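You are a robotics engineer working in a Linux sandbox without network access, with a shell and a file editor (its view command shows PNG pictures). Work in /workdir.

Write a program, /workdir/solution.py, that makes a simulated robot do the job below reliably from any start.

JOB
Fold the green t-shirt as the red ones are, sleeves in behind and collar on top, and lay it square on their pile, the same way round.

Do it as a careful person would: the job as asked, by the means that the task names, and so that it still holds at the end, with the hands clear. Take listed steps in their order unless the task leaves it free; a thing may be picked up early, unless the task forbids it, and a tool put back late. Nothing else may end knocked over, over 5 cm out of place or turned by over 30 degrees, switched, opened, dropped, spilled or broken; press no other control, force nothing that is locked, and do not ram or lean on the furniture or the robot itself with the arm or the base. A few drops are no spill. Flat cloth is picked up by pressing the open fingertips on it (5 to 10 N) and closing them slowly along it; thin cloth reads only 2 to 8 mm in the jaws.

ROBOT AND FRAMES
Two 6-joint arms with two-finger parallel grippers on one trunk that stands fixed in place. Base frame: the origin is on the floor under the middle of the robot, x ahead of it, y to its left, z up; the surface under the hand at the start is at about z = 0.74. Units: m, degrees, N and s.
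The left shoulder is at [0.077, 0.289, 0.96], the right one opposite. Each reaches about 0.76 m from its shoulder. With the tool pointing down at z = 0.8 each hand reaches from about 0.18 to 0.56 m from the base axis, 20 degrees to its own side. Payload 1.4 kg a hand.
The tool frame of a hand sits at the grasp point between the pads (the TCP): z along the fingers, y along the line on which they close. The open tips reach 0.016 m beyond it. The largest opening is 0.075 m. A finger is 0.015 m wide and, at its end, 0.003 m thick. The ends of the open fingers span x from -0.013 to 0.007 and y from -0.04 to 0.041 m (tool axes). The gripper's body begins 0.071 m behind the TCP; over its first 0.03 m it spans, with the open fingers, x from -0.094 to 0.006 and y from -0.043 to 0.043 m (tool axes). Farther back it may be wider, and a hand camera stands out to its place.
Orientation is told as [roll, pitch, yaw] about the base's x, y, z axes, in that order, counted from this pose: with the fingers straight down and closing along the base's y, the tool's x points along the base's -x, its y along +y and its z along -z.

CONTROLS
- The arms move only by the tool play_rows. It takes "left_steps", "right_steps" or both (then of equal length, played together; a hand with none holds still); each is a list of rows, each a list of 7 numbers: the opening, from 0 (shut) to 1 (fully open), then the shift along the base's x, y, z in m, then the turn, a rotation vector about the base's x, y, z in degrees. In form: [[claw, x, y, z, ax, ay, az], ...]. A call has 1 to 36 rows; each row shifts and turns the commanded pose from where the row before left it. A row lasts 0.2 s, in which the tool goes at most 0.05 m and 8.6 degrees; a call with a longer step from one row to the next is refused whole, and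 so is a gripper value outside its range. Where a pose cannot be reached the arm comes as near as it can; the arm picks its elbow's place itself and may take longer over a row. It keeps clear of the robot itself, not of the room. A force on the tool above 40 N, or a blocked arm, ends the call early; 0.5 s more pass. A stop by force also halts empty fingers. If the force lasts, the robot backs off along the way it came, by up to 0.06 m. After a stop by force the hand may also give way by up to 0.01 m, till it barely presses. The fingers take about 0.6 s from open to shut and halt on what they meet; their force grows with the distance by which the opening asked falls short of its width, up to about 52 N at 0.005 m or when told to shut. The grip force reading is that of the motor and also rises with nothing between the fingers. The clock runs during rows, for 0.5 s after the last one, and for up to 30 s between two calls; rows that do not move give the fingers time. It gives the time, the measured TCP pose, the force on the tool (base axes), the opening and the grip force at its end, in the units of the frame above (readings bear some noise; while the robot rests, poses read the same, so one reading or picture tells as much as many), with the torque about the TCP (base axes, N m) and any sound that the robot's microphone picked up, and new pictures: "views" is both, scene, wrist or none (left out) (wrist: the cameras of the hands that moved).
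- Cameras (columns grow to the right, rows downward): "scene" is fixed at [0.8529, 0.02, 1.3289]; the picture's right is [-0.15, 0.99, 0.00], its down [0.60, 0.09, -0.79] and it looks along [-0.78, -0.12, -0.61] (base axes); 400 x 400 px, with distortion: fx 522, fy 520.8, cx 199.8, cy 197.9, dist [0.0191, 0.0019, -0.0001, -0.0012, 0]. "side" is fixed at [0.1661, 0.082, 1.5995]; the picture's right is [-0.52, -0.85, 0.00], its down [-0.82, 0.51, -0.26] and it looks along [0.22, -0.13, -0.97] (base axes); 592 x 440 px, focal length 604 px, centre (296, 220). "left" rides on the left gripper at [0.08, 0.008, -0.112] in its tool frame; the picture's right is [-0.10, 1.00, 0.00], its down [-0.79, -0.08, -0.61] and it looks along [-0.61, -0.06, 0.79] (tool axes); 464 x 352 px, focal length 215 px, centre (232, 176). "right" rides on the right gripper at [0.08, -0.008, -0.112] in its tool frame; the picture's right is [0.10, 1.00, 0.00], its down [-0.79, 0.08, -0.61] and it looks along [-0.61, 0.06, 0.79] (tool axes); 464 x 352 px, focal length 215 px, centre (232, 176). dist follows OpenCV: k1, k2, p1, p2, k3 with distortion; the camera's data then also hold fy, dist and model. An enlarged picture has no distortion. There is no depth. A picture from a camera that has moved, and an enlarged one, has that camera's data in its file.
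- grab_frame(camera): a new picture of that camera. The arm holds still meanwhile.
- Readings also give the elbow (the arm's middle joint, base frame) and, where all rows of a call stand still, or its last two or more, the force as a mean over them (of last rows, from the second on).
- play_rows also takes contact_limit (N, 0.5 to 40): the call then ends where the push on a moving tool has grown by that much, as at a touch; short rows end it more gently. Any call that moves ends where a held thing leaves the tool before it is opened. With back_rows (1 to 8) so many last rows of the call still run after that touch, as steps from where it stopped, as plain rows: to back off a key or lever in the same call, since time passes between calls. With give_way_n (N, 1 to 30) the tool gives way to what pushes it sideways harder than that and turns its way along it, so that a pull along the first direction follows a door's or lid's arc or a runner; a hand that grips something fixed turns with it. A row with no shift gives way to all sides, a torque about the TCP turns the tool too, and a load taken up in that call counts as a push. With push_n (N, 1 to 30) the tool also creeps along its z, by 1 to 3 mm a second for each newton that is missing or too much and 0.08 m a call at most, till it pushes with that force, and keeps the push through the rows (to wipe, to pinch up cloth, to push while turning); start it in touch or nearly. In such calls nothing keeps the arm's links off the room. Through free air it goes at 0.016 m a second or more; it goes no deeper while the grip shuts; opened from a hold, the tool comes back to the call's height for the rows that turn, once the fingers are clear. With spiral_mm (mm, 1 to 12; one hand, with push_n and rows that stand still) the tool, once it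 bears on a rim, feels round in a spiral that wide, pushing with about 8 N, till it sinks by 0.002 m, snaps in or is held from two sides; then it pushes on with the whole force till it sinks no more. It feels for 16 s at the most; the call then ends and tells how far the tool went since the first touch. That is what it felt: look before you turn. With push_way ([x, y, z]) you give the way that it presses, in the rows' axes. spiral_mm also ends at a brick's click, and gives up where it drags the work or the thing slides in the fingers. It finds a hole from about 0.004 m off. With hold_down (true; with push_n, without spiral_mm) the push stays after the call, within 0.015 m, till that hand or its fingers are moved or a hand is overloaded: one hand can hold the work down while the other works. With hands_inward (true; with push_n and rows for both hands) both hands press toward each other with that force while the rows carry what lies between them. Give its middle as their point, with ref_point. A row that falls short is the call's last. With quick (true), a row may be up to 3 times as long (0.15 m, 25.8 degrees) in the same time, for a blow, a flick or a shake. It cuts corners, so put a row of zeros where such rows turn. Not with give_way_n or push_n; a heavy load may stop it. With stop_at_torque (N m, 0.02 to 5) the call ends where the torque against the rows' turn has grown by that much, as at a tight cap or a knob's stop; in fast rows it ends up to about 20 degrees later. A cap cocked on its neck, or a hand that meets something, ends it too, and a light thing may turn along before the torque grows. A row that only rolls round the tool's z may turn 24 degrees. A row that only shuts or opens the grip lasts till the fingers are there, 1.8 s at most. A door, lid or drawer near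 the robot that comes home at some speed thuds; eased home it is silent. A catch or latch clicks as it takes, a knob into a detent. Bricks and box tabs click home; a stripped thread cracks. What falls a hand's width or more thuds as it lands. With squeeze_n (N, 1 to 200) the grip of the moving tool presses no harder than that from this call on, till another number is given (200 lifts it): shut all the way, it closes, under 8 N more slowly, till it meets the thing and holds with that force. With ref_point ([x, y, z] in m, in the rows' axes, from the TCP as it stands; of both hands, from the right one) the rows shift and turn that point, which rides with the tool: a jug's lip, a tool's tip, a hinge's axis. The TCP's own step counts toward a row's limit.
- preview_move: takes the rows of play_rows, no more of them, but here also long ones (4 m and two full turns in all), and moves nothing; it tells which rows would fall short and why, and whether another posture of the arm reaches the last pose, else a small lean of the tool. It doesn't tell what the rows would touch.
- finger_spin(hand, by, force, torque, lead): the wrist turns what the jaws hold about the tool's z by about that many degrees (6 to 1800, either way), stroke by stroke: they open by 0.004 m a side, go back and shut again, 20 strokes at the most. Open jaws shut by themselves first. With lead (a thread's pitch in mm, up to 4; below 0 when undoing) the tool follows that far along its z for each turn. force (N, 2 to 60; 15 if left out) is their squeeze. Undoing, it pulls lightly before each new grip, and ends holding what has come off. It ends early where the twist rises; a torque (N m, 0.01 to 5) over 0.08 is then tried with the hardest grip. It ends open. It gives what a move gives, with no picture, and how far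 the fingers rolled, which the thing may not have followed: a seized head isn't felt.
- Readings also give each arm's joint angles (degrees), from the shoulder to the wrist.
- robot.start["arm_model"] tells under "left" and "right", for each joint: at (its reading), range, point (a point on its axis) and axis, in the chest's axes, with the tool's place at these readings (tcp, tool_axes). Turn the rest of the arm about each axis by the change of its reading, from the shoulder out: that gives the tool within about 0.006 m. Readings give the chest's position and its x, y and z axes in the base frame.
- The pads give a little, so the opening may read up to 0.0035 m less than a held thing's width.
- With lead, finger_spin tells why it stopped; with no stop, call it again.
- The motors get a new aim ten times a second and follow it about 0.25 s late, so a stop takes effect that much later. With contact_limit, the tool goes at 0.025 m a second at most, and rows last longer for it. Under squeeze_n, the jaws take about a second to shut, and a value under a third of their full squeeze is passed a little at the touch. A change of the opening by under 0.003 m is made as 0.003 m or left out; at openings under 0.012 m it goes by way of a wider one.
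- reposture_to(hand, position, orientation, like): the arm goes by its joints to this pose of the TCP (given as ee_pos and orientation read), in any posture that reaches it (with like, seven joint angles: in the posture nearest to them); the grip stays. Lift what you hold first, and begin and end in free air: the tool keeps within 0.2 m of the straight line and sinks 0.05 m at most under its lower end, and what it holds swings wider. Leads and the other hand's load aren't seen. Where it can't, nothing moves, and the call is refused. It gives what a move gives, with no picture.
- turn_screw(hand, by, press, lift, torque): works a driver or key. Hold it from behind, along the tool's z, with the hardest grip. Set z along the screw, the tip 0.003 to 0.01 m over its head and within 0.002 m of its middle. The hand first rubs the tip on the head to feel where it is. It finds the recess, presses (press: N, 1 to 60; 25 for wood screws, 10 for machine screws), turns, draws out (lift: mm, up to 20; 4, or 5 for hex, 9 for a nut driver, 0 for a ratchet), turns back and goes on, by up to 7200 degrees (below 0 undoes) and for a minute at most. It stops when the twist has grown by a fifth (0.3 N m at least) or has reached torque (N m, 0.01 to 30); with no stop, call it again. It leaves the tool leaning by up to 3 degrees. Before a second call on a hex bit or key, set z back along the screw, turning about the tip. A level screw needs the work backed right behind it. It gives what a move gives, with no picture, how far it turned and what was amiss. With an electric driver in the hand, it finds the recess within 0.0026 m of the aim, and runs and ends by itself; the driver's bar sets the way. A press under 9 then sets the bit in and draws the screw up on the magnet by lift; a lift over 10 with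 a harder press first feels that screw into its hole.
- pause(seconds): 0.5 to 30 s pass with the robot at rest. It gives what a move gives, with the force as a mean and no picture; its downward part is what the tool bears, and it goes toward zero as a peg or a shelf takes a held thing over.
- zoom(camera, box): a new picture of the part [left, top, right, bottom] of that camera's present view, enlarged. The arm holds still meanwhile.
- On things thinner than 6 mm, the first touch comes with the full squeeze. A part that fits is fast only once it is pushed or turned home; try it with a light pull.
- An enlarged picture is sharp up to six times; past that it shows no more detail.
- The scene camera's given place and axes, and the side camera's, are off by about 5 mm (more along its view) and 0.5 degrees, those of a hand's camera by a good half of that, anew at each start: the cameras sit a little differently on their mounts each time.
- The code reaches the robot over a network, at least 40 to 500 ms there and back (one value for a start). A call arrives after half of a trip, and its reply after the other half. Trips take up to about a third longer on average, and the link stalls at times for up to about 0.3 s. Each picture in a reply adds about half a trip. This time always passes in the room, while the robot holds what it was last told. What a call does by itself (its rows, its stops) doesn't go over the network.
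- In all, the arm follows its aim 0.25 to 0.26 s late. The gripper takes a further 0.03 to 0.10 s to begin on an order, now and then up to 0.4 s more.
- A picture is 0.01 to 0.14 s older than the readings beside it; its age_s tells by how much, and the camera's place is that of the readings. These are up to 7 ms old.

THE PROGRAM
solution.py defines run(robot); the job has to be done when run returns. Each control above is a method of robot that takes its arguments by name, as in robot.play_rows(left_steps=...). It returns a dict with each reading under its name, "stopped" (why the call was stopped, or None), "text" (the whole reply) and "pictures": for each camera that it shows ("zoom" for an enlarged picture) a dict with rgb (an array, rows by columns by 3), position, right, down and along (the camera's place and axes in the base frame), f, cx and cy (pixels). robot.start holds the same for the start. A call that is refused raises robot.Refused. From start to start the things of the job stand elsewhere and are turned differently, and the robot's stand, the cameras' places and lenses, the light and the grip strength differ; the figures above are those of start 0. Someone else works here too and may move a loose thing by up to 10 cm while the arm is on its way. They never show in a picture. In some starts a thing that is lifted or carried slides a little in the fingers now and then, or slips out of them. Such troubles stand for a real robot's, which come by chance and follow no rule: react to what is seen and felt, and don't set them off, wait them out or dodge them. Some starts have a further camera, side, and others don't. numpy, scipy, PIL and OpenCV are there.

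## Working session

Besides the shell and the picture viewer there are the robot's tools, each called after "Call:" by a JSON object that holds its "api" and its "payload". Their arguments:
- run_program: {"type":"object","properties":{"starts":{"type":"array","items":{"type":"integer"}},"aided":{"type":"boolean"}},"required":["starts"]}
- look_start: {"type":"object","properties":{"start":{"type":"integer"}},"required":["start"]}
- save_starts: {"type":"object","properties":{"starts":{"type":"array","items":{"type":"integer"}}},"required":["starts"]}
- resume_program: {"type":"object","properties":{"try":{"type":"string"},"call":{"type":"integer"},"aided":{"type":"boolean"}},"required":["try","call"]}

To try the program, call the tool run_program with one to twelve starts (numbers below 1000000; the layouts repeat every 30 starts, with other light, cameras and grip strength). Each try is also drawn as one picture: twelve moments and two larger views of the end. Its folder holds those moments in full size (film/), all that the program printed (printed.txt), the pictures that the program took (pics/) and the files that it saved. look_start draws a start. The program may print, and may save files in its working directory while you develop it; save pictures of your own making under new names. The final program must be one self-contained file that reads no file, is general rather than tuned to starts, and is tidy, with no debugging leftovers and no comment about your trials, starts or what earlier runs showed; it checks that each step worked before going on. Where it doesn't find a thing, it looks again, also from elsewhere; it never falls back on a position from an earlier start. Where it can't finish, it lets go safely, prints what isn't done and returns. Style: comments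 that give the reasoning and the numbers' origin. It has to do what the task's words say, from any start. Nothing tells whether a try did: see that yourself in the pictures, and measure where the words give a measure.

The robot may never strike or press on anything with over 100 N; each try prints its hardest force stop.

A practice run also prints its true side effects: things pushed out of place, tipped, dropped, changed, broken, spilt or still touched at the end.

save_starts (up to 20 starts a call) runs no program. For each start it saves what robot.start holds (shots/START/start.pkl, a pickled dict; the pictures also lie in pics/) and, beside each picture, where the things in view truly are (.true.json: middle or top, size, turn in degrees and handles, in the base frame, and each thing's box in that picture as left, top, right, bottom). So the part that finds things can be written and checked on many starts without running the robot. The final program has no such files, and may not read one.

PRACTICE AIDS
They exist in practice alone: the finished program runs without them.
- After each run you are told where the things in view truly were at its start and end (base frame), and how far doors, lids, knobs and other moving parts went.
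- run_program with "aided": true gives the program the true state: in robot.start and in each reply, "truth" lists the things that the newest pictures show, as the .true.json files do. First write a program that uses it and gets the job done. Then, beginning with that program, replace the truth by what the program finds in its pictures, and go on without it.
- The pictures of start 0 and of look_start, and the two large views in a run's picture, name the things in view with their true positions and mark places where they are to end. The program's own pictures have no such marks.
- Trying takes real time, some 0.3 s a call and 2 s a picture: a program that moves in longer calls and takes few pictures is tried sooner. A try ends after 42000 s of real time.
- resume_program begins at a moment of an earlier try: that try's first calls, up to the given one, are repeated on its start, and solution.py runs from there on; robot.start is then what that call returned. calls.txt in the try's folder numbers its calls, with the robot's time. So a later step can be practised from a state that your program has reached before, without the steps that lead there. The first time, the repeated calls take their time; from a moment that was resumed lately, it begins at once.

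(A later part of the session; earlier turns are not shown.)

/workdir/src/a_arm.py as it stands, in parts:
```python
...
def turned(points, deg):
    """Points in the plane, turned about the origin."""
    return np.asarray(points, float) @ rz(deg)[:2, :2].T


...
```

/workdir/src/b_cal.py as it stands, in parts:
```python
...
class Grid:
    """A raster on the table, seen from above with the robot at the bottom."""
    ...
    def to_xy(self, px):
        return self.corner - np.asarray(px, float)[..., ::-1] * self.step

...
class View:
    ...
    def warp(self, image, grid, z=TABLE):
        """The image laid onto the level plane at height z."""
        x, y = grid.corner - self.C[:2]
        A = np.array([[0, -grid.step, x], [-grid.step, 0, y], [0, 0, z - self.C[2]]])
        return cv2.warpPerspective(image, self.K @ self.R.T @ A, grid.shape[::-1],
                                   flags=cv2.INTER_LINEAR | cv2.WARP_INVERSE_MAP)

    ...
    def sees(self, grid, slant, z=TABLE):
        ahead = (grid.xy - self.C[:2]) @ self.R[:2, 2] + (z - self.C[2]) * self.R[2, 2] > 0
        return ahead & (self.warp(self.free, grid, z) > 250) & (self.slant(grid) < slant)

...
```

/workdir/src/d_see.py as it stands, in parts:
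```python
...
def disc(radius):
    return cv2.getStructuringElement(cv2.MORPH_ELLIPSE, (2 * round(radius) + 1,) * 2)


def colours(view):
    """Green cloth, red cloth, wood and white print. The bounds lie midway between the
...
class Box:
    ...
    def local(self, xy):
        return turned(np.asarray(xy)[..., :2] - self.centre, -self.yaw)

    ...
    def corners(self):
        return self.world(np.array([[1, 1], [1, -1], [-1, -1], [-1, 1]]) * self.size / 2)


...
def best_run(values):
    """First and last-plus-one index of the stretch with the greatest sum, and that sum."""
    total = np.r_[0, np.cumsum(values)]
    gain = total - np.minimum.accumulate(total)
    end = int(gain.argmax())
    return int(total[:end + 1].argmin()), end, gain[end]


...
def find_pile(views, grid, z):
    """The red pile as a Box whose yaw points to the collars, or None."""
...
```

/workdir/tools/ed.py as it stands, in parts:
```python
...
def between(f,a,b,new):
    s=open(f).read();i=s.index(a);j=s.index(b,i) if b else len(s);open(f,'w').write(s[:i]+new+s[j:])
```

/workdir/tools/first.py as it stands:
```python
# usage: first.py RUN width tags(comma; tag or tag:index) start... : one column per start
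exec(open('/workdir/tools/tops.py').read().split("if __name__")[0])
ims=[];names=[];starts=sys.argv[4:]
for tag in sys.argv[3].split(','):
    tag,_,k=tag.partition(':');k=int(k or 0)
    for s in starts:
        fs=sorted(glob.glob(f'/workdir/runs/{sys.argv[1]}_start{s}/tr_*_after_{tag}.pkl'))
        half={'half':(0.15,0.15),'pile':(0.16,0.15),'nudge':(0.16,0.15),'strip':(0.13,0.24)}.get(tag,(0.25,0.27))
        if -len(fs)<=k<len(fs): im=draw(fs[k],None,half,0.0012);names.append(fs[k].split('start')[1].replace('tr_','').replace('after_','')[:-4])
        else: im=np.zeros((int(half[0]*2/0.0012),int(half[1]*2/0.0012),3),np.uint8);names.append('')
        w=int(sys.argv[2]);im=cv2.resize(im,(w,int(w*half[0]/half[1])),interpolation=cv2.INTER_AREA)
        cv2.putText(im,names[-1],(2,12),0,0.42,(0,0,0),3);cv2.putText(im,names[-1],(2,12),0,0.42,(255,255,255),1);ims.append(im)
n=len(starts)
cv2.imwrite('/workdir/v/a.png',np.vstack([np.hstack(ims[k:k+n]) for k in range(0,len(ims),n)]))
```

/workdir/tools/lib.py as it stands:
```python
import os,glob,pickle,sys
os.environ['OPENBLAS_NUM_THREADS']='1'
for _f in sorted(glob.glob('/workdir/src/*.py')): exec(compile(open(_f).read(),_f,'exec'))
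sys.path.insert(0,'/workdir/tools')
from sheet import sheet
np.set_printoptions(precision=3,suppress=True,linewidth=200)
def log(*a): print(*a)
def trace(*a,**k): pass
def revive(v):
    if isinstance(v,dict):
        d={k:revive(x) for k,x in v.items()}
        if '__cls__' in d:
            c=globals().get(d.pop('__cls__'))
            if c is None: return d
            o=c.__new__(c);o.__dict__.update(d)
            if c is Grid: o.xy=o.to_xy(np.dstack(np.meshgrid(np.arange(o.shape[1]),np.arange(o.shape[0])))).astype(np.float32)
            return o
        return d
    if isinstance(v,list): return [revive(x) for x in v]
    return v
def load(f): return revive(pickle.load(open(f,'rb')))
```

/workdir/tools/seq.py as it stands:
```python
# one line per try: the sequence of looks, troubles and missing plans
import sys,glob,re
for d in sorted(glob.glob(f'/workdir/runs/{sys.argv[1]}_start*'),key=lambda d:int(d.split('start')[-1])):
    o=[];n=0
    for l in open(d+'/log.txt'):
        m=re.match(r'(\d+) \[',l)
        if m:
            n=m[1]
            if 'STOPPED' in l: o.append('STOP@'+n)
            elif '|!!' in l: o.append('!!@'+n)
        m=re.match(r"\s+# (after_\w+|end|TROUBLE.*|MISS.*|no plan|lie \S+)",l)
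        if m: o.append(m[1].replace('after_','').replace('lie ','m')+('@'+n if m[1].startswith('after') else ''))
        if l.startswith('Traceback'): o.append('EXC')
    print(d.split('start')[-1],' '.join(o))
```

View /workdir/v/a.png

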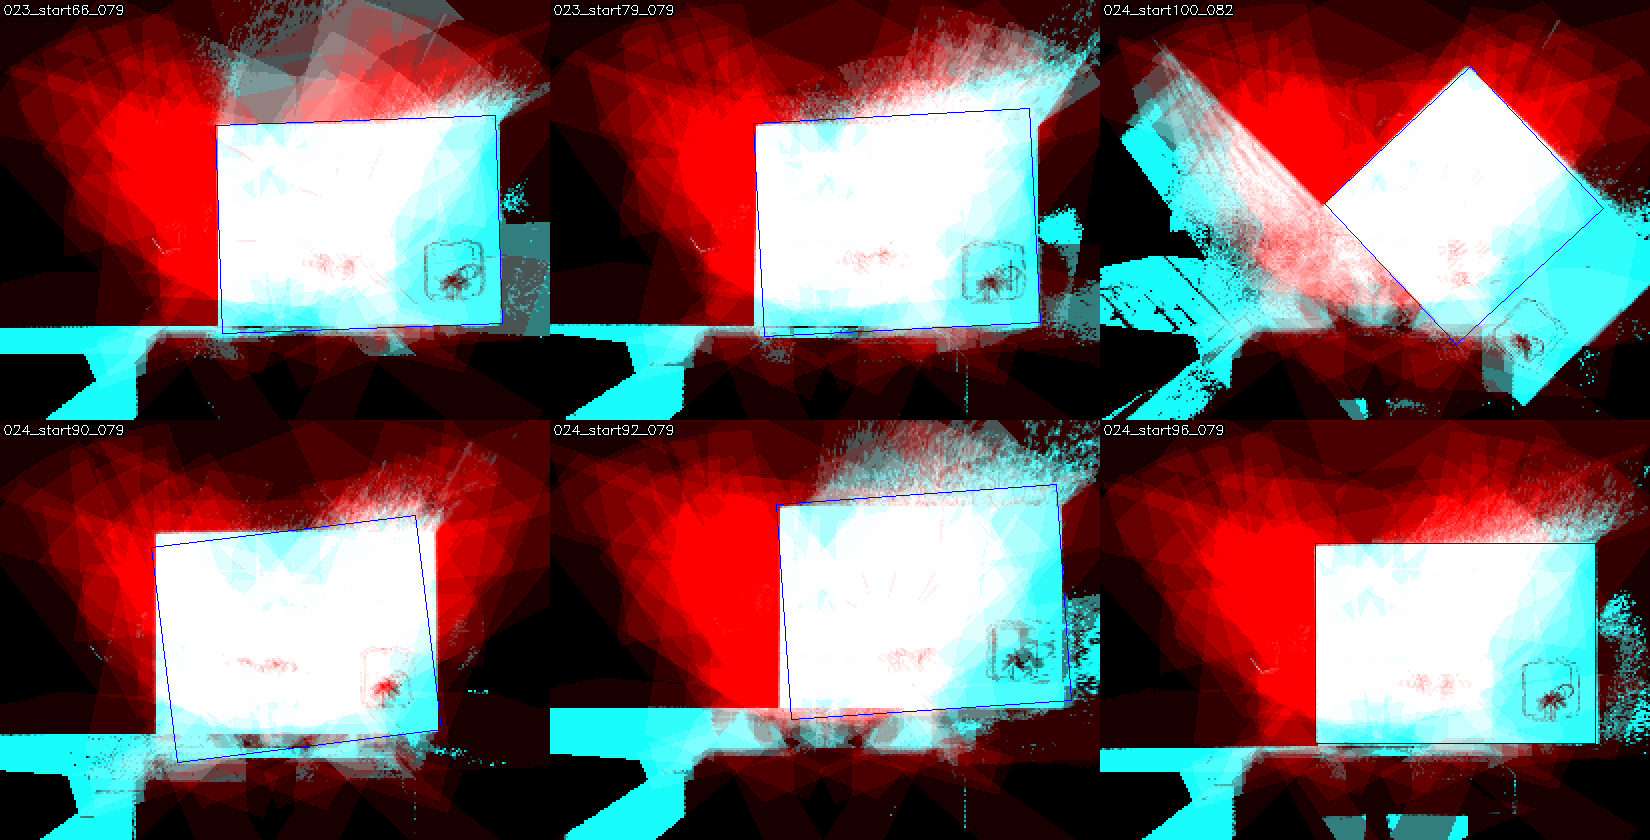

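```bash
cd /workdir; cat > /tmp/t64.py <<'E'
exec(open('/workdir/tools/tops.py').read().split("if __name__")[0])
import pickle
out=pickle.load(open('/tmp/tables.pkl','rb'))
grid = Grid((0.5, 0), 1.1, 0.008)
def fit(votes,total):
    score = cv2.morphologyEx(votes / (total + 0.01), cv2.MORPH_CLOSE, disc(3)) - 0.85
    middle = (np.array(grid.shape) - 1) / 2
    def upright(image,yaw): return cv2.warpAffine(image, cv2.getRotationMatrix2D(middle, -yaw, 1), grid.shape, borderValue=-0.85)
    def sharp(yaw): 
        u=upright(S,yaw);return sum((np.diff(u.sum(axis))**4).sum() for axis in (0,1))
    S=cv2.GaussianBlur(votes/(total+1),(0,0),0.8)-0.85
    ys=np.arange(-45,45,0.5);sh=np.array([sharp(y) for y in ys]);yaw=ys[sh.argmax()]
    u=upright(score,yaw)
    left, right, _ = best_run(np.maximum(u, -0.03).sum(0))
    for _ in range(2):
        top, bottom, _ = best_run(u[:, left:right].sum(1))
        left, right, gain = best_run(u[top:bottom].sum(0))
    centre = (middle - np.array([top + bottom - 1, left + right - 1]) / 2) * grid.step
    return Box(grid.to_xy(middle) + turned(centre, yaw), yaw, np.array([bottom - top, right - left]) * grid.step), sh.max()/sh[np.abs(ys-yaw)>3].max()
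for n,(v,t,c,p) in out.items():
    T,r=fit(v,t);l=T.local(p);print(n,T.yaw,'ratio %.1f'%r,T.size.round(3),'front',round(l[0]+T.size[0]/2,3),'wall',round(l[1]+T.size[1]/2,3),'end',round(T.size[1]/2-l[1],3))
E
time python3 /tmp/t64.py
```

```text
020_start32_049 0.0 ratio 19.3 [0.792 1.12 ] front 0.213 wall 0.211 end 0.909
020_start36_049 0.0 ratio 12.0 [0.8  1.12] front 0.214 wall 0.216 end 0.904
020_start37_049 0.0 ratio 12.8 [0.792 1.12 ] front 0.208 wall 0.208 end 0.912
020_start41_049 0.0 ratio 10.0 [0.792 1.128] front 0.206 wall 0.22 end 0.908
020_start44_049 0.0 ratio 16.8 [0.8  1.12] front 0.21 wall 0.21 end 0.91
020_start48_049 0.0 ratio 21.5 [0.8  1.12] front 0.214 wall 0.212 end 0.908
020_start49_049 0.0 ratio 22.5 [0.792 1.12 ] front 0.212 wall 0.212 end 0.908
020_start52_049 0.0 ratio 10.5 [0.792 1.12 ] front 0.215 wall 0.204 end 0.916
020_start53_049 0.0 ratio 17.6 [0.8  1.12] front 0.214 wall 0.212 end 0.908
020_start56_049 0.0 ratio 3.8 [0.808 1.12 ] front 0.214 wall 0.214 end 0.906
020_start58_049 0.0 ratio 13.5 [0.792 1.112] front 0.21 wall 0.208 end 0.904
020_start59_052 0.0 ratio 7.6 [0.8  1.12] front 0.216 wall 0.218 end 0.902
021_start1_049 0.0 ratio 10.8 [0.8   1.128] front 0.214 wall 0.216 end 0.912
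021_start27_049 0.0 ratio 16.4 [0.792 1.112] front 0.212 wall 0.212 end 0.9
021_start32_049 0.0 ratio 17.9 [0.792 1.112] front 0.214 wall 0.204 end 0.908
021_start33_049 0.0 ratio 15.8 [0.8  1.12] front 0.212 wall 0.214 end 0.906
021_start34_049 0.0 ratio 13.4 [0.8  1.12] front 0.214 wall 0.212 end 0.908
021_start38_049 0.0 ratio 10.6 [0.8  1.12] front 0.21 wall 0.218 end 0.902
021_start39_049 0.0 ratio 5.7 [0.8   1.112] front 0.218 wall 0.206 end 0.906
021_start47_049 0.0 ratio 7.8 [0.8   1.112] front 0.216 wall 0.212 end 0.9
021_start48_049 0.0 ratio 18.7 [0.8  1.12] front 0.216 wall 0.21 end 0.91
021_start49_049 0.0 ratio 22.1 [0.792 1.12 ] front 0.212 wall 0.211 end 0.909
021_start5_049 0.0 ratio 6.6 [0.792 1.12 ] front 0.21 wall 0.212 end 0.908
021_start56_049 0.0 ratio 3.8 [0.808 1.12 ] front 0.218 wall 0.216 end 0.904
023_start62_080 0.0 ratio 16.8 [0.792 1.112] front 0.211 wall 0.21 end 0.902
023_start66_079 0.0 ratio 3.5 [0.808 1.128] front 0.218 wall 0.216 end 0.912
023_start67_079 0.0 ratio 13.4 [0.792 1.112] front 0.208 wall 0.204 end 0.908
023_start68_079 0.0 ratio 14.0 [0.8  1.12] front 0.209 wall 0.22 end 0.9
023_start74_079 0.0 ratio 17.5 [0.792 1.12 ] front 0.21 wall 0.212 end 0.908
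023_start75_079 0.0 ratio 6.1 [0.808 1.12 ] front 0.216 wall 0.214 end 0.906
023_start77_079 0.0 ratio 11.2 [0.792 1.12 ] front 0.208 wall 0.214 end 0.906
023_start79_079 0.0 ratio 6.1 [0.832 1.128] front 0.218 wall 0.22 end 0.908
023_start82_079 0.0 ratio 12.4 [0.8  1.12] front 0.218 wall 0.214 end 0.906
023_start83_079 0.0 ratio 12.8 [0.792 1.112] front 0.21 wall 0.212 end 0.9
023_start86_080 0.0 ratio 18.4 [0.8  1.12] front 0.212 wall 0.214 end 0.906
023_start87_079 0.0 ratio 12.0 [0.792 1.112] front 0.212 wall 0.208 end 0.904
024_start100_082 44.0 ratio 1.2 [0.2   1.544] front -0.711 wall 0.574 end 0.97
024_start100_165 44.5 ratio 1.1 [0.776 0.808] front -0.131 wall 0.588 end 0.22
024_start100_248 44.0 ratio 1.1 [0.768 0.8  ] front -0.144 wall 0.585 end 0.215
024_start100_332 44.5 ratio 1.1 [1.08 0.76] front 0.175 wall 0.588 end 0.172
024_start101_079 0.0 ratio 12.3 [0.8  1.12] front 0.214 wall 0.218 end 0.902
024_start103_079 0.0 ratio 14.0 [0.8  1.12] front 0.214 wall 0.206 end 0.914
024_start104_079 0.0 ratio 8.9 [0.8   1.112] front 0.209 wall 0.208 end 0.904
024_start109_079 0.0 ratio 22.8 [0.8  1.12] front 0.216 wall 0.216 end 0.904
024_start112_079 0.0 ratio 6.3 [0.808 1.12 ] front 0.214 wall 0.214 end 0.906
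024_start113_079 0.0 ratio 17.1 [0.792 1.12 ] front 0.211 wall 0.216 end 0.904
024_start117_079 0.0 ratio 17.3 [0.792 1.112] front 0.211 wall 0.209 end 0.903
024_start90_079 0.0 ratio 5.4 [0.12  0.952] front 0.337 wall -0.582 end 1.534
024_start92_079 0.0 ratio 9.6 [0.832 1.128] front 0.214 wall 0.219 end 0.909
024_start96_079 0.0 ratio 3.1 [0.8  1.12] front 0.212 wall 0.212 end 0.908
024_start97_079 0.0 ratio 8.0 [0.8  1.12] front 0.21 wall 0.214 end 0.906
real	0m7.027s
user	0m6.831s
sys	0m0.107s
```

```bash
cd /workdir; cp -r src old/src_024b; python3 - <<'E'
exec(open('/workdir/tools/ed.py').read())
between(D,'def best_run(values):','def find_pile(','''def best_rectangle(score):
    """The corners (row, column) of the upright rectangle with the greatest sum; the second lies just outside."""
    sums, found = cv2.integral(score), []
    for top in range(len(score)):
        bands = sums[top:] - sums[top]
        gains = bands - np.minimum.accumulate(bands, axis=1)
        rows, right = np.unravel_index(gains.argmax(), gains.shape)
        found.append((gains[rows, right], (top, bands[rows, :right + 1].argmin()), (top + rows, right)))
    return np.array(max(found)[1:])


def find_table(views):
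    """The rectangle on which nearly all views agree to see wood or cloth. The floor and the walls may
    have a like colour, but lie off the table's plane, so that the views disagree and blur their edges."""
    grid = Grid((0.5, 0), 1.1, 0.008)
    votes, total = np.zeros(grid.shape, np.float32), np.zeros(grid.shape, np.float32)
    for view in views:
        seen = view.sees(grid, 3)
        votes += view.warp(colours(view)[..., :3].sum(2), grid) * seen
        total += seen
    middle, sure = (np.array(grid.shape) - 1) / 2, cv2.GaussianBlur(votes / (total + 1), (0, 0), 0.8)

    def upright(image, yaw):
        return cv2.warpAffine(image, cv2.getRotationMatrix2D(middle, -yaw, 1), grid.shape)

    # Turned the right way, the table's edges make sharp steps in the sums of the rows and the columns.
    yaw = max(np.arange(-45, 45, 0.5), key=lambda yaw: sum((np.diff(upright(sure, yaw).sum(axis))**4).sum() for axis in (0, 1)))
    first, beyond = best_rectangle(upright(cv2.morphologyEx(votes / (total + 0.01), cv2.MORPH_CLOSE, disc(3)), yaw) - 0.85)
    return Box(grid.to_xy(middle) + turned(middle - (first + beyond - 1) / 2, yaw) * grid.step, yaw, (beyond - first) * grid.step)


''')
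E
cat tools/ed.py; grep -n "best_run\|def find_pile" src/*.py
cat > /tmp/t64.py <<'E'
exec(open('/workdir/tools/tops.py').read().split("if __name__")[0])
for f in sorted(glob.glob('/workdir/runs/02[0134]_start*/tr_*_room.pkl')+glob.glob('/workdir/runs/01[5-9]_start*/tr_*_room.pkl')):
    d=load(f);n=f.split('/')[3];p=d['pile'].centre
    T=find_table(d['views']);l=T.local(p);e=np.array([l[0]+T.size[0]/2-.212,l[1]+T.size[1]/2-.212,T.size[1]/2-l[1]-.906])
    if T.yaw!=0 or np.abs(e).max()>0.009: print(n,T.yaw,T.size.round(3),e.round(3),T.corners().round(2).tolist())
print('done')
E
time python3 /tmp/t64.py
```

```text
import re
A,C,D,S,W,F=['/workdir/src/'+n+'.py' for n in ('a_arm','c_rig','d_see','d_shirt','e_work','f_job')]
def sub(f,a,b,n=1):
    s=open(f).read();assert s.count(a)>=1,(f,a);assert n!=1 or s.count(a)==1,(f,a,s.count(a));open(f,'w').write(s.replace(a,b))
def between(f,a,b,new):
    s=open(f).read();i=s.index(a);j=s.index(b,i) if b else len(s);open(f,'w').write(s[:i]+new+s[j:])
src/d_see.py:156:def find_pile(views, grid, z):
015_start2 0.0 [0.8   0.952] [ 0.03  -0.137 -0.029] [[1.09, 0.18], [1.09, -0.77], [0.29, -0.77], [0.29, 0.18]]
015_start4 0.0 [0.8 1. ] [-0.    -0.122  0.004] [[0.94, 0.23], [0.94, -0.77], [0.14, -0.77], [0.14, 0.23]]
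015_start6 0.0 [0.792 1.064] [-0.004 -0.06   0.006] [[0.94, 0.23], [0.94, -0.83], [0.15, -0.83], [0.15, 0.23]]
015_start8 0.0 [0.792 1.048] [ 0.005 -0.074  0.004] [[0.98, 0.23], [0.98, -0.82], [0.19, -0.82], [0.19, 0.23]]
015_start9 0.0 [0.784 1.104] [-0.001 -0.012 -0.002] [[0.93, 0.42], [0.93, -0.68], [0.15, -0.68], [0.15, 0.42]]
018_start13 0.0 [0.792 1.112] [ 0.002 -0.016  0.01 ] [[0.99, 0.34], [0.99, -0.78], [0.2, -0.78], [0.2, 0.34]]
018_start24 1.0 [0.8  1.12] [-0.002  0.002  0.   ] [[0.99, 0.49], [1.01, -0.63], [0.21, -0.65], [0.19, 0.47]]
018_start4 0.0 [0.8   0.992] [-0.    -0.13   0.004] [[0.94, 0.23], [0.94, -0.76], [0.14, -0.76], [0.14, 0.23]]
018_start8 0.0 [0.8   1.048] [ 0.004 -0.073  0.003] [[0.99, 0.23], [0.99, -0.82], [0.19, -0.82], [0.19, 0.23]]
018_start9 0.0 [0.784 1.112] [-0.001 -0.011  0.005] [[0.93, 0.43], [0.93, -0.68], [0.15, -0.68], [0.15, 0.43]]
019_start27 0.0 [0.792 1.104] [ 0.     0.    -0.014] [[1.03, 0.18], [1.03, -0.93], [0.24, -0.93], [0.24, 0.18]]
019_start9 0.0 [0.792 1.112] [-0.002 -0.01   0.004] [[0.94, 0.43], [0.94, -0.68], [0.15, -0.68], [0.15, 0.43]]
020_start52 0.0 [0.792 1.12 ] [ 0.003 -0.008  0.01 ] [[0.93, 0.43], [0.93, -0.69], [0.14, -0.69], [0.14, 0.43]]
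024_start100 44.0 [1.12  0.752] [-0.003  0.37  -0.736] [[0.66, 0.17], [1.18, -0.37], [0.38, -1.15], [-0.15, -0.61]]
024_start100 44.5 [1.12  0.752] [ 0.001  0.376 -0.742] [[0.65, 0.17], [1.18, -0.37], [0.38, -1.15], [-0.15, -0.62]]
024_start100 44.0 [1.128 0.744] [ 0.004  0.373 -0.747] [[0.67, 0.17], [1.18, -0.37], [0.37, -1.15], [-0.15, -0.62]]
024_start100 44.5 [1.12 0.76] [ 0.003  0.376 -0.734] [[0.65, 0.17], [1.18, -0.37], [0.38, -1.15], [-0.15, -0.61]]
024_start90 0.0 [0.816 1.12 ] [ 0.013 -0.002  0.004] [[1.0, 0.48], [1.0, -0.64], [0.18, -0.64], [0.18, 0.48]]
done
real	0m57.103s
user	0m54.975s
sys	0m1.926s
```

```bash
cd /workdir; for r in 020 021 023; do python3 tools/seq.py $r | grep -E "^(32|62) " | cut -c1-500; done; python3 tools/tops.py v/a.png 4 400 'runs/023_start62/tr_*_after_[shot]*.pkl' 'runs/024_start92/tr_1*_after_[shot]*.pkl'
```

```text
32 start@60 m0.28 spread@81 m0.55 MISS the cloth isn't where it was seen spread@92 m0.56 hem@103 m0.59 hem@113 m0.66 spread@133 m0.85 hem@145 m0.76 no plan spread@165 m0.5 no plan spread@186 m0.75 no plan no plan spread@206 m0.64 MISS the cloth isn't where it was seen spread@215 m0.67 hem@226 m0.66
32 start@60 m0.27 spread@81 m0.77 MISS the cloth isn't where it was seen spread@89 m0.76 side@100 m0.79 MISS the cloth isn't where it was seen side@106 m0.58 no plan no plan MISS the cloth isn't where it was seen side@113 m0.79 side@124 m1.0 MISS the cloth isn't where it was seen side@130 m0.53 MISS the cloth isn't where it was seen side@136 m0.87 side@148 m0.83 MISS the fingers missed the cloth side@156 m0.85 side@167 m0.9 MISS the cloth isn't where it was seen side@173 m0.59 no plan no plan MI
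62 start@93 m0.27 spread@120 m0.73 hem@138 m0.81 side@153 m1.06 over@176 m0.83 strip@193 no plan half@210 pile@228 nudge@241 m0.37
```

View /workdir/v/a.png

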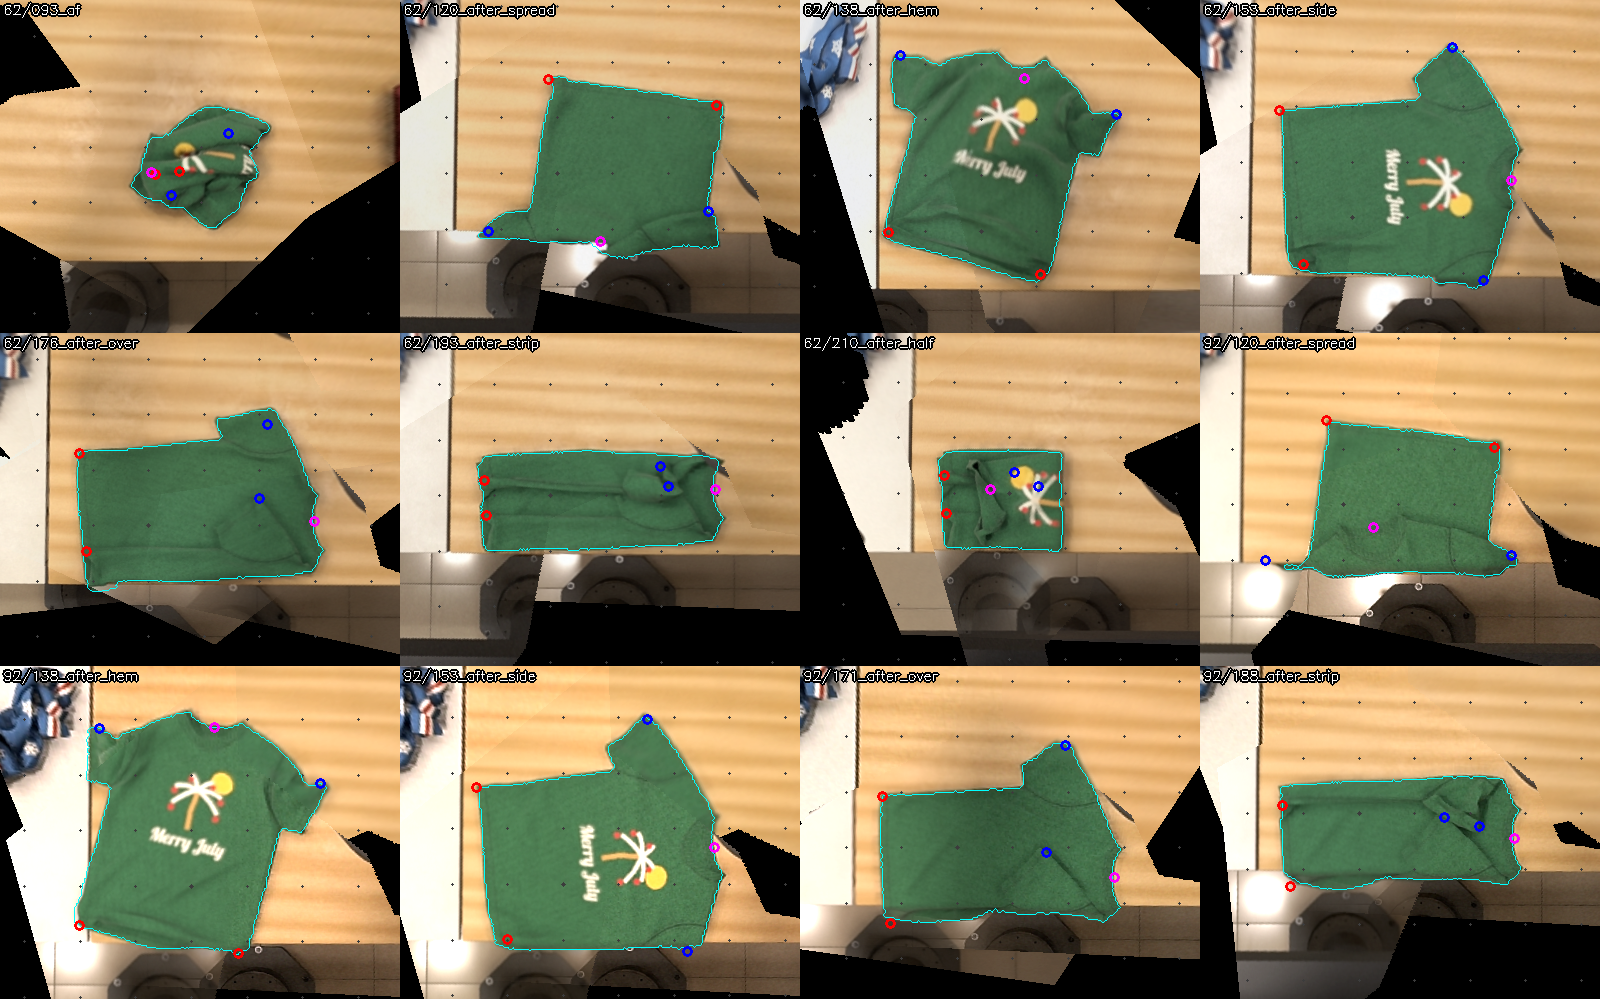

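```bash
cd /workdir; cat tools/shear.py tools/ends.py; python3 tools/shear.py 024 | cut -c1-220; for s in 113 96 90 104 97 112 103 117 109 101; do echo $s $(grep "# lies" runs/024_start$s/log.txt | tail -1); done; python3 tools/ends.py 024 4 480 113 96 112 103 90 104 97 117 109 101
```

```text
import pickle,glob,re,sys,numpy as np,math
np.set_printoptions(precision=3,suppress=True,linewidth=200)
def rot(p,a): c,s=math.cos(a),math.sin(a);return np.asarray(p)[...,:2]@np.array([[c,-s],[s,c]])
for d0 in sorted(glob.glob(f'runs/{sys.argv[1]}_start*')):
    out=d0.split('start')[1].ljust(3)
    for f in sorted(glob.glob(d0+'/tr_*_after_half.pkl')+glob.glob(d0+'/tr_*_after_pile.pkl')+glob.glob(d0+'/tr_*_after_nudge.pkl'))[:3]:
        t=pickle.load(open(f,'rb'))['truth'];a=math.pi/2 if 'half' in f else 0
        c=rot(t['corners'],a);o=rot(t['own_corners'],a);n=rot(t['neck'],a)
        c=c[np.argsort(c[:,0])];f2=c[:2][np.argsort(c[:2,1])];e2=c[2:][np.argsort(c[2:,1])]
        fy=math.atan2(-(f2[1,0]-f2[0,0]),f2[1,1]-f2[0,1]);fm=f2.mean(0)
        L=lambda p:rot(p-fm,fy)
        out+=' | %s foldyaw %5.1f hem %s neck %s slv %s'%(f.split('_')[-1][:4],math.degrees(fy),(L(o[:2].mean(0))*100).round(1),(L(n)*100).round(1),(L(o[2:])[:,1]*100).round(0))
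    print(out.replace('[ ','[').replace('  ',' '))
# usage: ends.py RUN cols width start... : last view on the pile of each try, with the pile's outline
exec(open('/workdir/tools/tops.py').read().split("if __name__")[0])
ims=[];names=[]
for s in sys.argv[4:]:
    s,_,k=s.partition(':')
    fs=sorted(glob.glob(f'/workdir/runs/{sys.argv[1]}_start{s}/tr_*_after_pile.pkl')+glob.glob(f'/workdir/runs/{sys.argv[1]}_start{s}/tr_*_after_nudge.pkl'))
    if not fs: continue
    f=fs[int(k or -1)];d=load(f);c=d['lines'][0][:4].mean(0);g=Grid(c,(0.15,0.135),0.0006)
    im=mosaic(d['views'],g,d['z']);im=np.clip((im/255.)**0.75*270,0,255).astype(np.uint8)
    for p in d['lines'][0][:4]: cv2.drawMarker(im,tuple(np.round(g.to_px(p)).astype(int).tolist()),(0,255,255),0,12,1)
    ims.append(im);names.append(f.split('start')[1].replace('tr_','').replace('after_','')[:-4])
sheet(ims,'/workdir/v/a.png',int(sys.argv[2]),int(sys.argv[3]),names)
100
101 | half foldyaw  0.3 hem [20.2 -1.3] neck [19.5 1.5] slv [3. -5.] | pile foldyaw -3.6 hem [20.7 -0.3] neck [18.9 1.3] slv [3. -5.]
103 | half foldyaw -0.9 hem [20.6 -0.7] neck [9.8 1.6] slv [1. -6.] | pile foldyaw -4.7 hem [21.5 0.3] neck [18.8 1. ] slv [2. -6.]
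104 | half foldyaw -3.5 hem [21.2 1.2] neck [10.  1.8] slv [0. -5.] | pile foldyaw  1.5 hem [21.8 0.6] neck [17.5 -0.5] slv [0. -6.]
109 | half foldyaw -1.5 hem [20.8 -0.1] neck [9.5 0.9] slv [2. -6.] | pile foldyaw -2.1 hem [21.2 0.5] neck [17.9 -1. ] slv [3. -6.]
112 | half foldyaw  3.3 hem [20.6 -2.6] neck [10.6 -0.7] slv [-0. -5.] | pile foldyaw -0.0 hem [21.7 -2. ] neck [17.9 -1.2] slv [0. -5.]
113 | half foldyaw  1.5 hem [19.1 -1.8] neck [9.7 -1.5] slv [-4. -5.] | pile foldyaw  2.4 hem [19.8 -1.1] neck [18. -1.8] slv [-4. -5.]
117 | half foldyaw  0.0 hem [20.6 -0.7] neck [8.2 1.1] slv [-3. -4.] | pile foldyaw  0.3 hem [21.4 0. ] neck [16.5 -0.9] slv [-2. -4.] | half foldyaw  1.7 hem [20.5 -1.2] neck [9.3 0.6] slv [-3. -5.]
90 | half foldyaw  0.6 hem [20.6 -2.2] neck [7.8 -0.5] slv [-2. -5.] | pile foldyaw  3.6 hem [21.4 -1.3] neck [18. -1.] slv [-1. -5.] | nudg foldyaw  3.3 hem [21.1 -2.7] neck [18. -1.2] slv [-2. -5.]
92 | half foldyaw -0.6 hem [21.8 0.2] neck [17.6 2.6] slv [-1. -1.] | pile foldyaw -4.8 hem [22.7 3.4] neck [17.  0.6] slv [-1. -3.] | pile foldyaw -4.8 hem [22.7 3.4] neck [17.  0.6] slv [-1. -3.]
96 | half foldyaw -3.7 hem [19.7 0. ] neck [18.9 1.3] slv [-1. -4.] | pile foldyaw -1.8 hem [20.9 1.1] neck [18.6 0.7] slv [-1. -4.]
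97 | half foldyaw -0.3 hem [20. -0.9] neck [8.4 0.3] slv [-3. -5.] | pile foldyaw -0.6 hem [21.2 1.2] neck [17.5 -0.5] slv [-2. -5.] | nudg foldyaw -0.6 hem [21.2 -0.3] neck [17.7 -1. ] slv [-2. -5.]
113 # lies [-0.007 0.011] 3.5 [0.213 0.19 ] askew 0.021 out 0.002 fill 1.01 chest [-0.049 -0.02 ] creases 0.4
96 # lies [0.004 0.012] -1.0 [0.209 0.196] askew 0.017 out 0.007 fill 1.01 chest [-0.047 -0.007] creases 0.0
90 # lies [ 0.004 -0.001] 2.1 [0.21 0.192] askew 0.018 out 0.007 fill 1.02 chest [-0.057 -0.008] creases 0.0
104 # lies [0.001 0.003] 3.2 [0.223 0.2 ] askew 0.014 out 0.007 fill 0.98 chest [-0.066 -0.018] creases 0.0
97 # lies [0.004 0.011] 1.8 [0.213 0.184] askew 0.017 out 0.009 fill 1.02 chest [-0.058 -0.018] creases 0.0
112 # lies [-0.002 0.007] 1.4 [0.221 0.2 ] askew 0.015 out 0.012 fill 1.02 chest [-0.068 0.002] creases 0.4
103 # lies [-0.001 0.002] -0.7 [0.213 0.203] askew 0.011 out 0.005 fill 0.99 chest [-0.051 0.002] creases 1.1
117 # lies [-0.007 0.003] 0.8 [0.222 0.199] askew 0.012 out 0.012 fill 1.0 chest [-0.064 0.003] creases 0.1
109 # lies [-0.003 -0.002] 0.4 [0.216 0.191] askew 0.01 out 0.006 fill 1.0 chest [-0.058 -0.012] creases 0.3
101 # lies [0.003 0.004] 1.2 [0.21 0.194] askew 0.014 out 0.01 fill 1.02 chest [-0.051 -0.005] creases 0.0
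```

View /workdir/v/a.png

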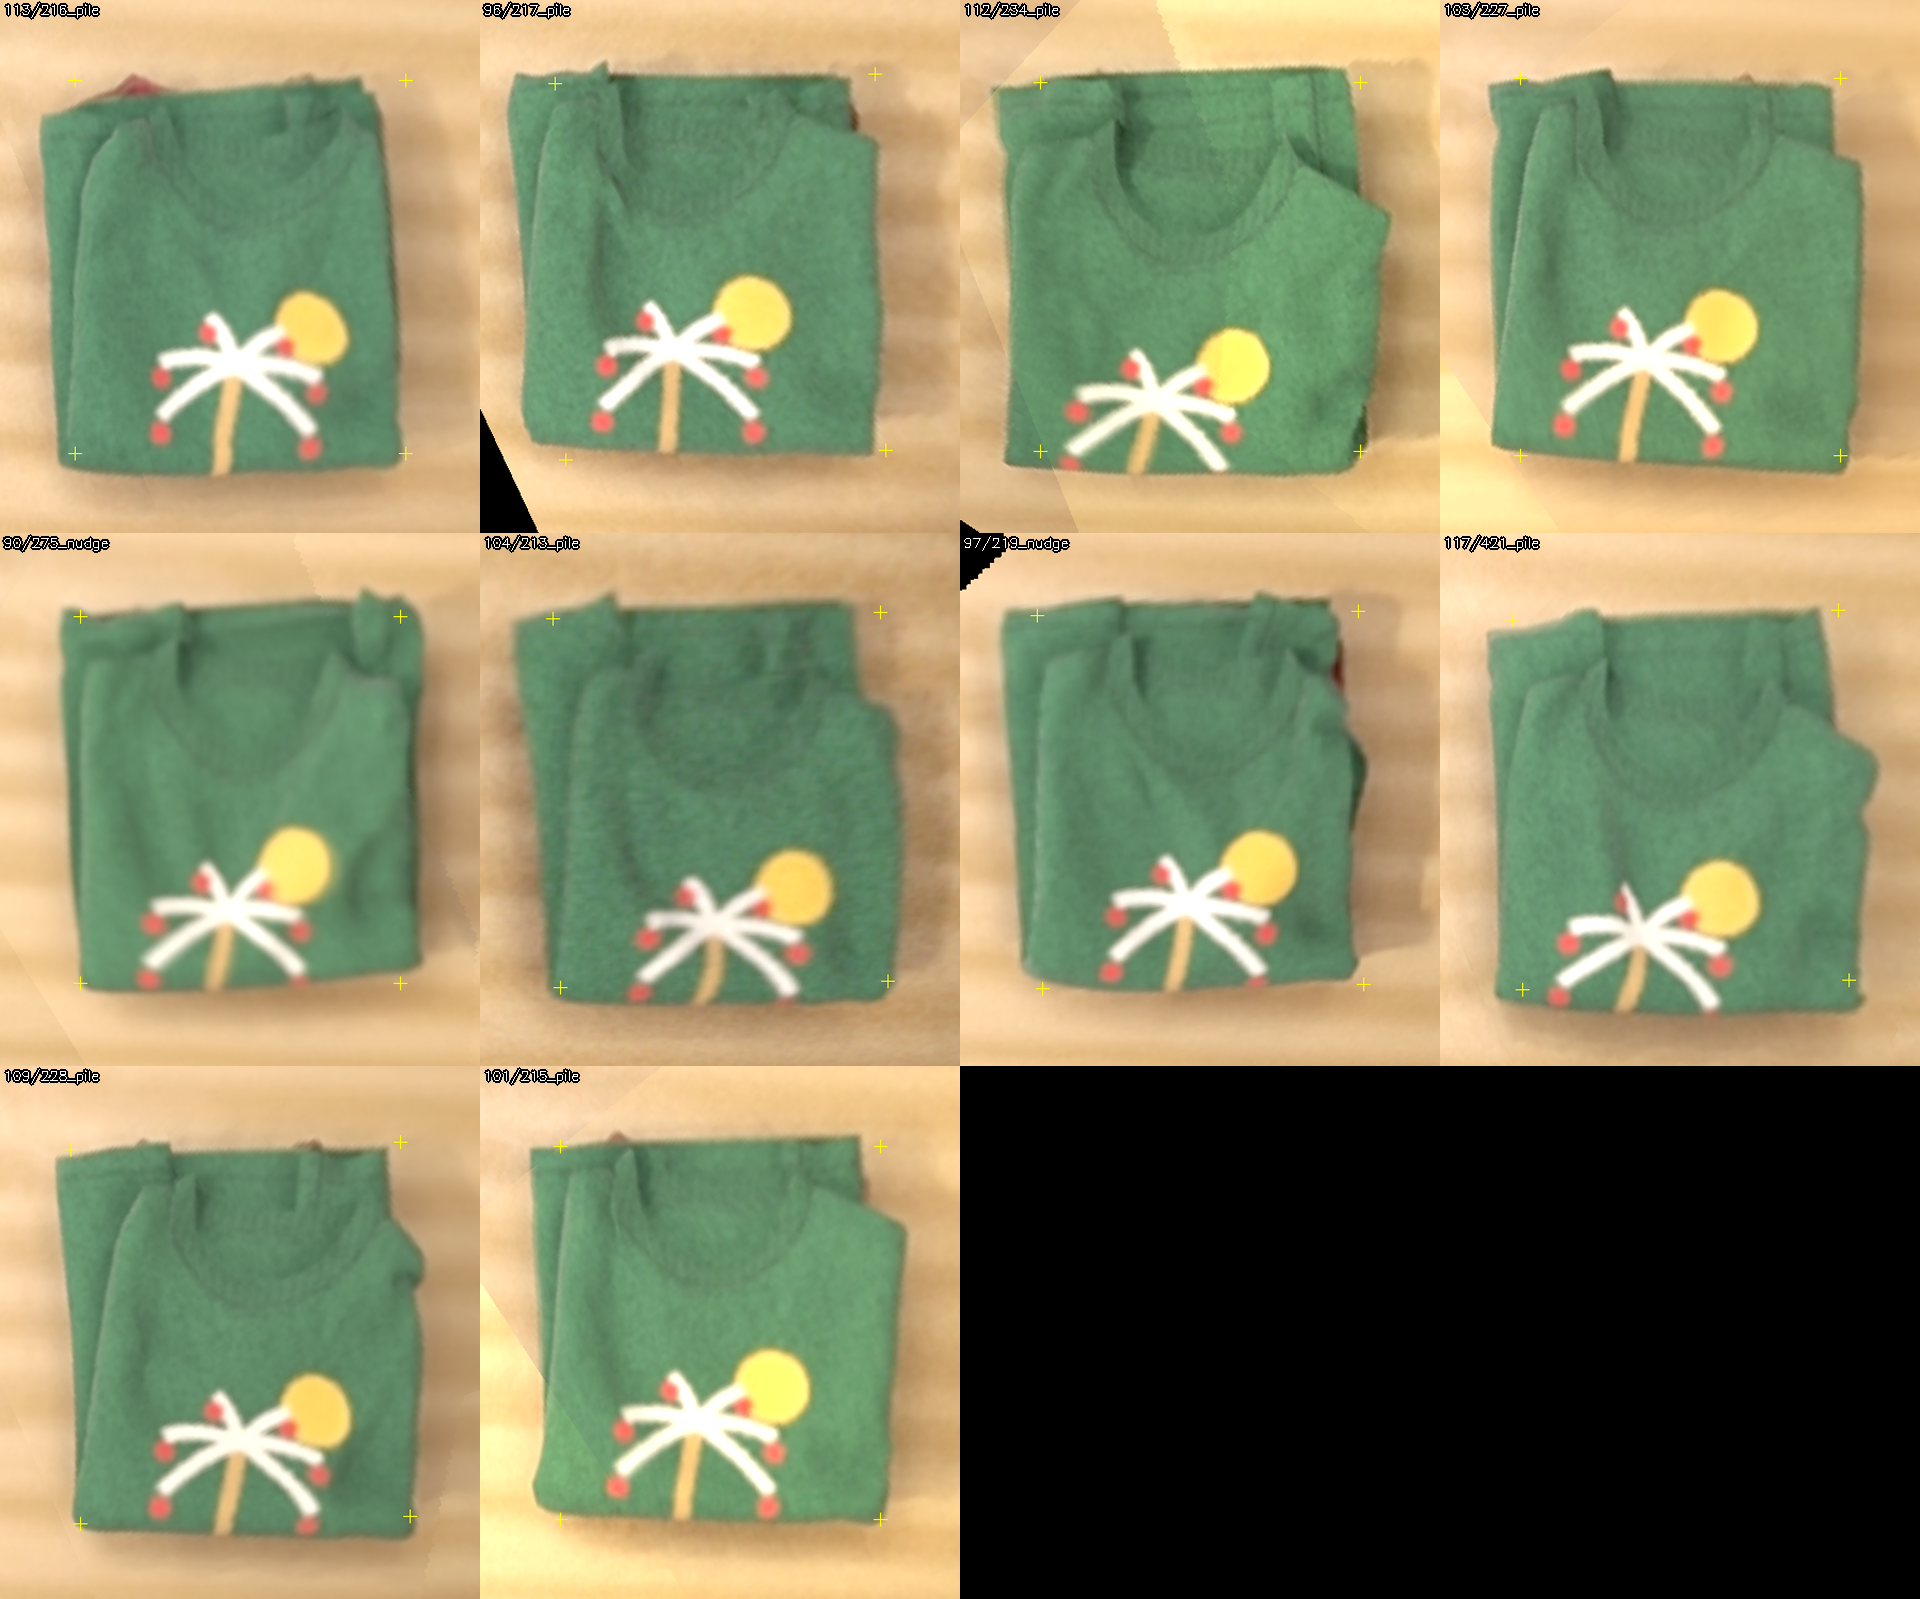

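```bash
cd /workdir; for s in 90 112 97 101 103 109 96 104 113 117; do echo $s L$((s%30)) $(grep "# pile" runs/024_start$s/log.txt | head -1 | sed 's/.*centre.: array//; s/, .size.*//') "|" $(grep "# tow" runs/024_start$s/log.txt | head -1 | sed 's/.*\] //') "|" $(grep "# lies" runs/024_start$s/log.txt | head -1| cut -c10-90); done; for s in 90 112 97 101 103 109 96 104 113 117; do echo $s $(grep -A1 "after_strip" runs/024_start$s/log.txt | grep box| head -1) "|" $(grep -A1 "after_half" runs/024_start$s/log.txt | grep box| head -1| cut -c9-60); done; python3 tools/first.py 024 400 strip,half 113 96 112 103 90 104 | tail -1
```

```text
90 L0 ([ 0.404, -0.43 ]), 'yaw': 0.0 | 11 0.57 | [-0.011 0.012] 5.9 [0.212 0.184] askew 0.029 out 0.008 fill 1.03 chest [-0.059
112 L22 ([ 0.352, -0.484]), 'yaw': 0.0 | 3 0.54 | [-0.002 0.007] 1.4 [0.221 0.2 ] askew 0.015 out 0.012 fill 1.02 chest [-0.068
97 L7 ([ 0.398, -0.53 ]), 'yaw': 0.8680533170700073 | 4 0.58 | [-0.001 0.015] 4.9 [0.216 0.183] askew 0.028 out 0.012 fill 1.02 chest [-0.062
101 L11 ([ 0.353, -0.576]), 'yaw': 0.0 | -2 0.53 | [0.003 0.004] 1.2 [0.21 0.194] askew 0.014 out 0.01 fill 1.02 chest [-0.051 -0.
103 L13 ([ 0.412, -0.58 ]), 'yaw': 0.0 | 2 0.59 | [-0.001 0.002] -0.7 [0.213 0.203] askew 0.011 out 0.005 fill 0.99 chest [-0.051
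109 L19 ([ 0.357, -0.625]), 'yaw': 1.3639508485794067 | -2 0.55 | [-0.003 -0.002] 0.4 [0.216 0.191] askew 0.01 out 0.006 fill 1.0 chest [-0.058 -0
96 L6 ([ 0.363, -0.672]), 'yaw': 1.6365561485290527 | -4 0.59 | [0.004 0.012] -1.0 [0.209 0.196] askew 0.017 out 0.007 fill 1.01 chest [-0.047 -
104 L14 ([ 0.456, -0.679]), 'yaw': 1.080910563468933 | 1 0.68 | [0.001 0.003] 3.2 [0.223 0.2 ] askew 0.014 out 0.007 fill 0.98 chest [-0.066 -0
113 L23 ([ 0.4 , -0.729]), 'yaw': 0.0 | -2 0.64 | [-0.007 0.011] 3.5 [0.213 0.19 ] askew 0.021 out 0.002 fill 1.01 chest [-0.049
117 L27 ([ 0.447, -0.723]), 'yaw': 0.0 | 3 0.68 | [-0.006 0.005] 1.3 [0.22 0.189] askew 0.013 out 0.022 fill 1.02 chest [-0.062
90 # box [0.358 0.026] -86.9 [0.414 0.186] out 0.008 in 0.017 creases 3.3 | [0.351 0.124] 92.1 [0.206 0.188] out 0.008 in 0.007
112 # box [ 0.363 -0.001] -86.8 [0.415 0.19 ] out 0.007 in 0.016 creases 6.6 | [0.358 0.097] 92.1 [0.209 0.191] out 0.007 in 0.009
97 # box [ 0.362 -0.005] -88.1 [0.422 0.181] out 0.009 in 0.02 creases 4.5 | [0.358 0.099] 91.6 [0.209 0.184] out 0.004 in 0.009
101 # box [ 0.358 -0. ] -85.9 [0.414 0.181] out 0.008 in 0.013 creases 4.0 | [0.352 0.106] 91.4 [0.2 0.187] out 0.009 in 0.009
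103 # box [ 0.36 -0.004] -88.4 [0.421 0.186] out 0.01 in 0.011 creases 4.9 | [0.357 0.1 ] 90.6 [0.21 0.188] out 0.007 in 0.009
109 # box [ 0.358 -0.007] -88.7 [0.415 0.18 ] out 0.009 in 0.018 creases 5.7 | [0.355 0.096] 89.4 [0.208 0.182] out 0.003 in 0.007
96 # box [ 0.365 -0.03 ] -88.8 [0.42 0.183] out 0.01 in 0.012 creases 6.5 | [0.361 0.076] 88.5 [0.201 0.186] out 0.007 in 0.008
104 # box [ 0.361 -0.044] -87.0 [0.418 0.182] out 0.009 in 0.018 creases 0.7 | [0.354 0.057] 91.6 [0.213 0.185] out 0.006 in 0.007
113 # box [ 0.356 -0.086] -88.4 [0.418 0.183] out 0.013 in 0.014 creases 5.4 | [0.354 0.02 ] 92.4 [0.208 0.189] out 0.003 in 0.009
117 # box [ 0.357 -0.082] -88.1 [0.417 0.183] out 0.011 in 0.014 creases 4.4 | [0.353 0.02 ] 89.9 [0.216 0.187] out 0.014 in 0.009
```

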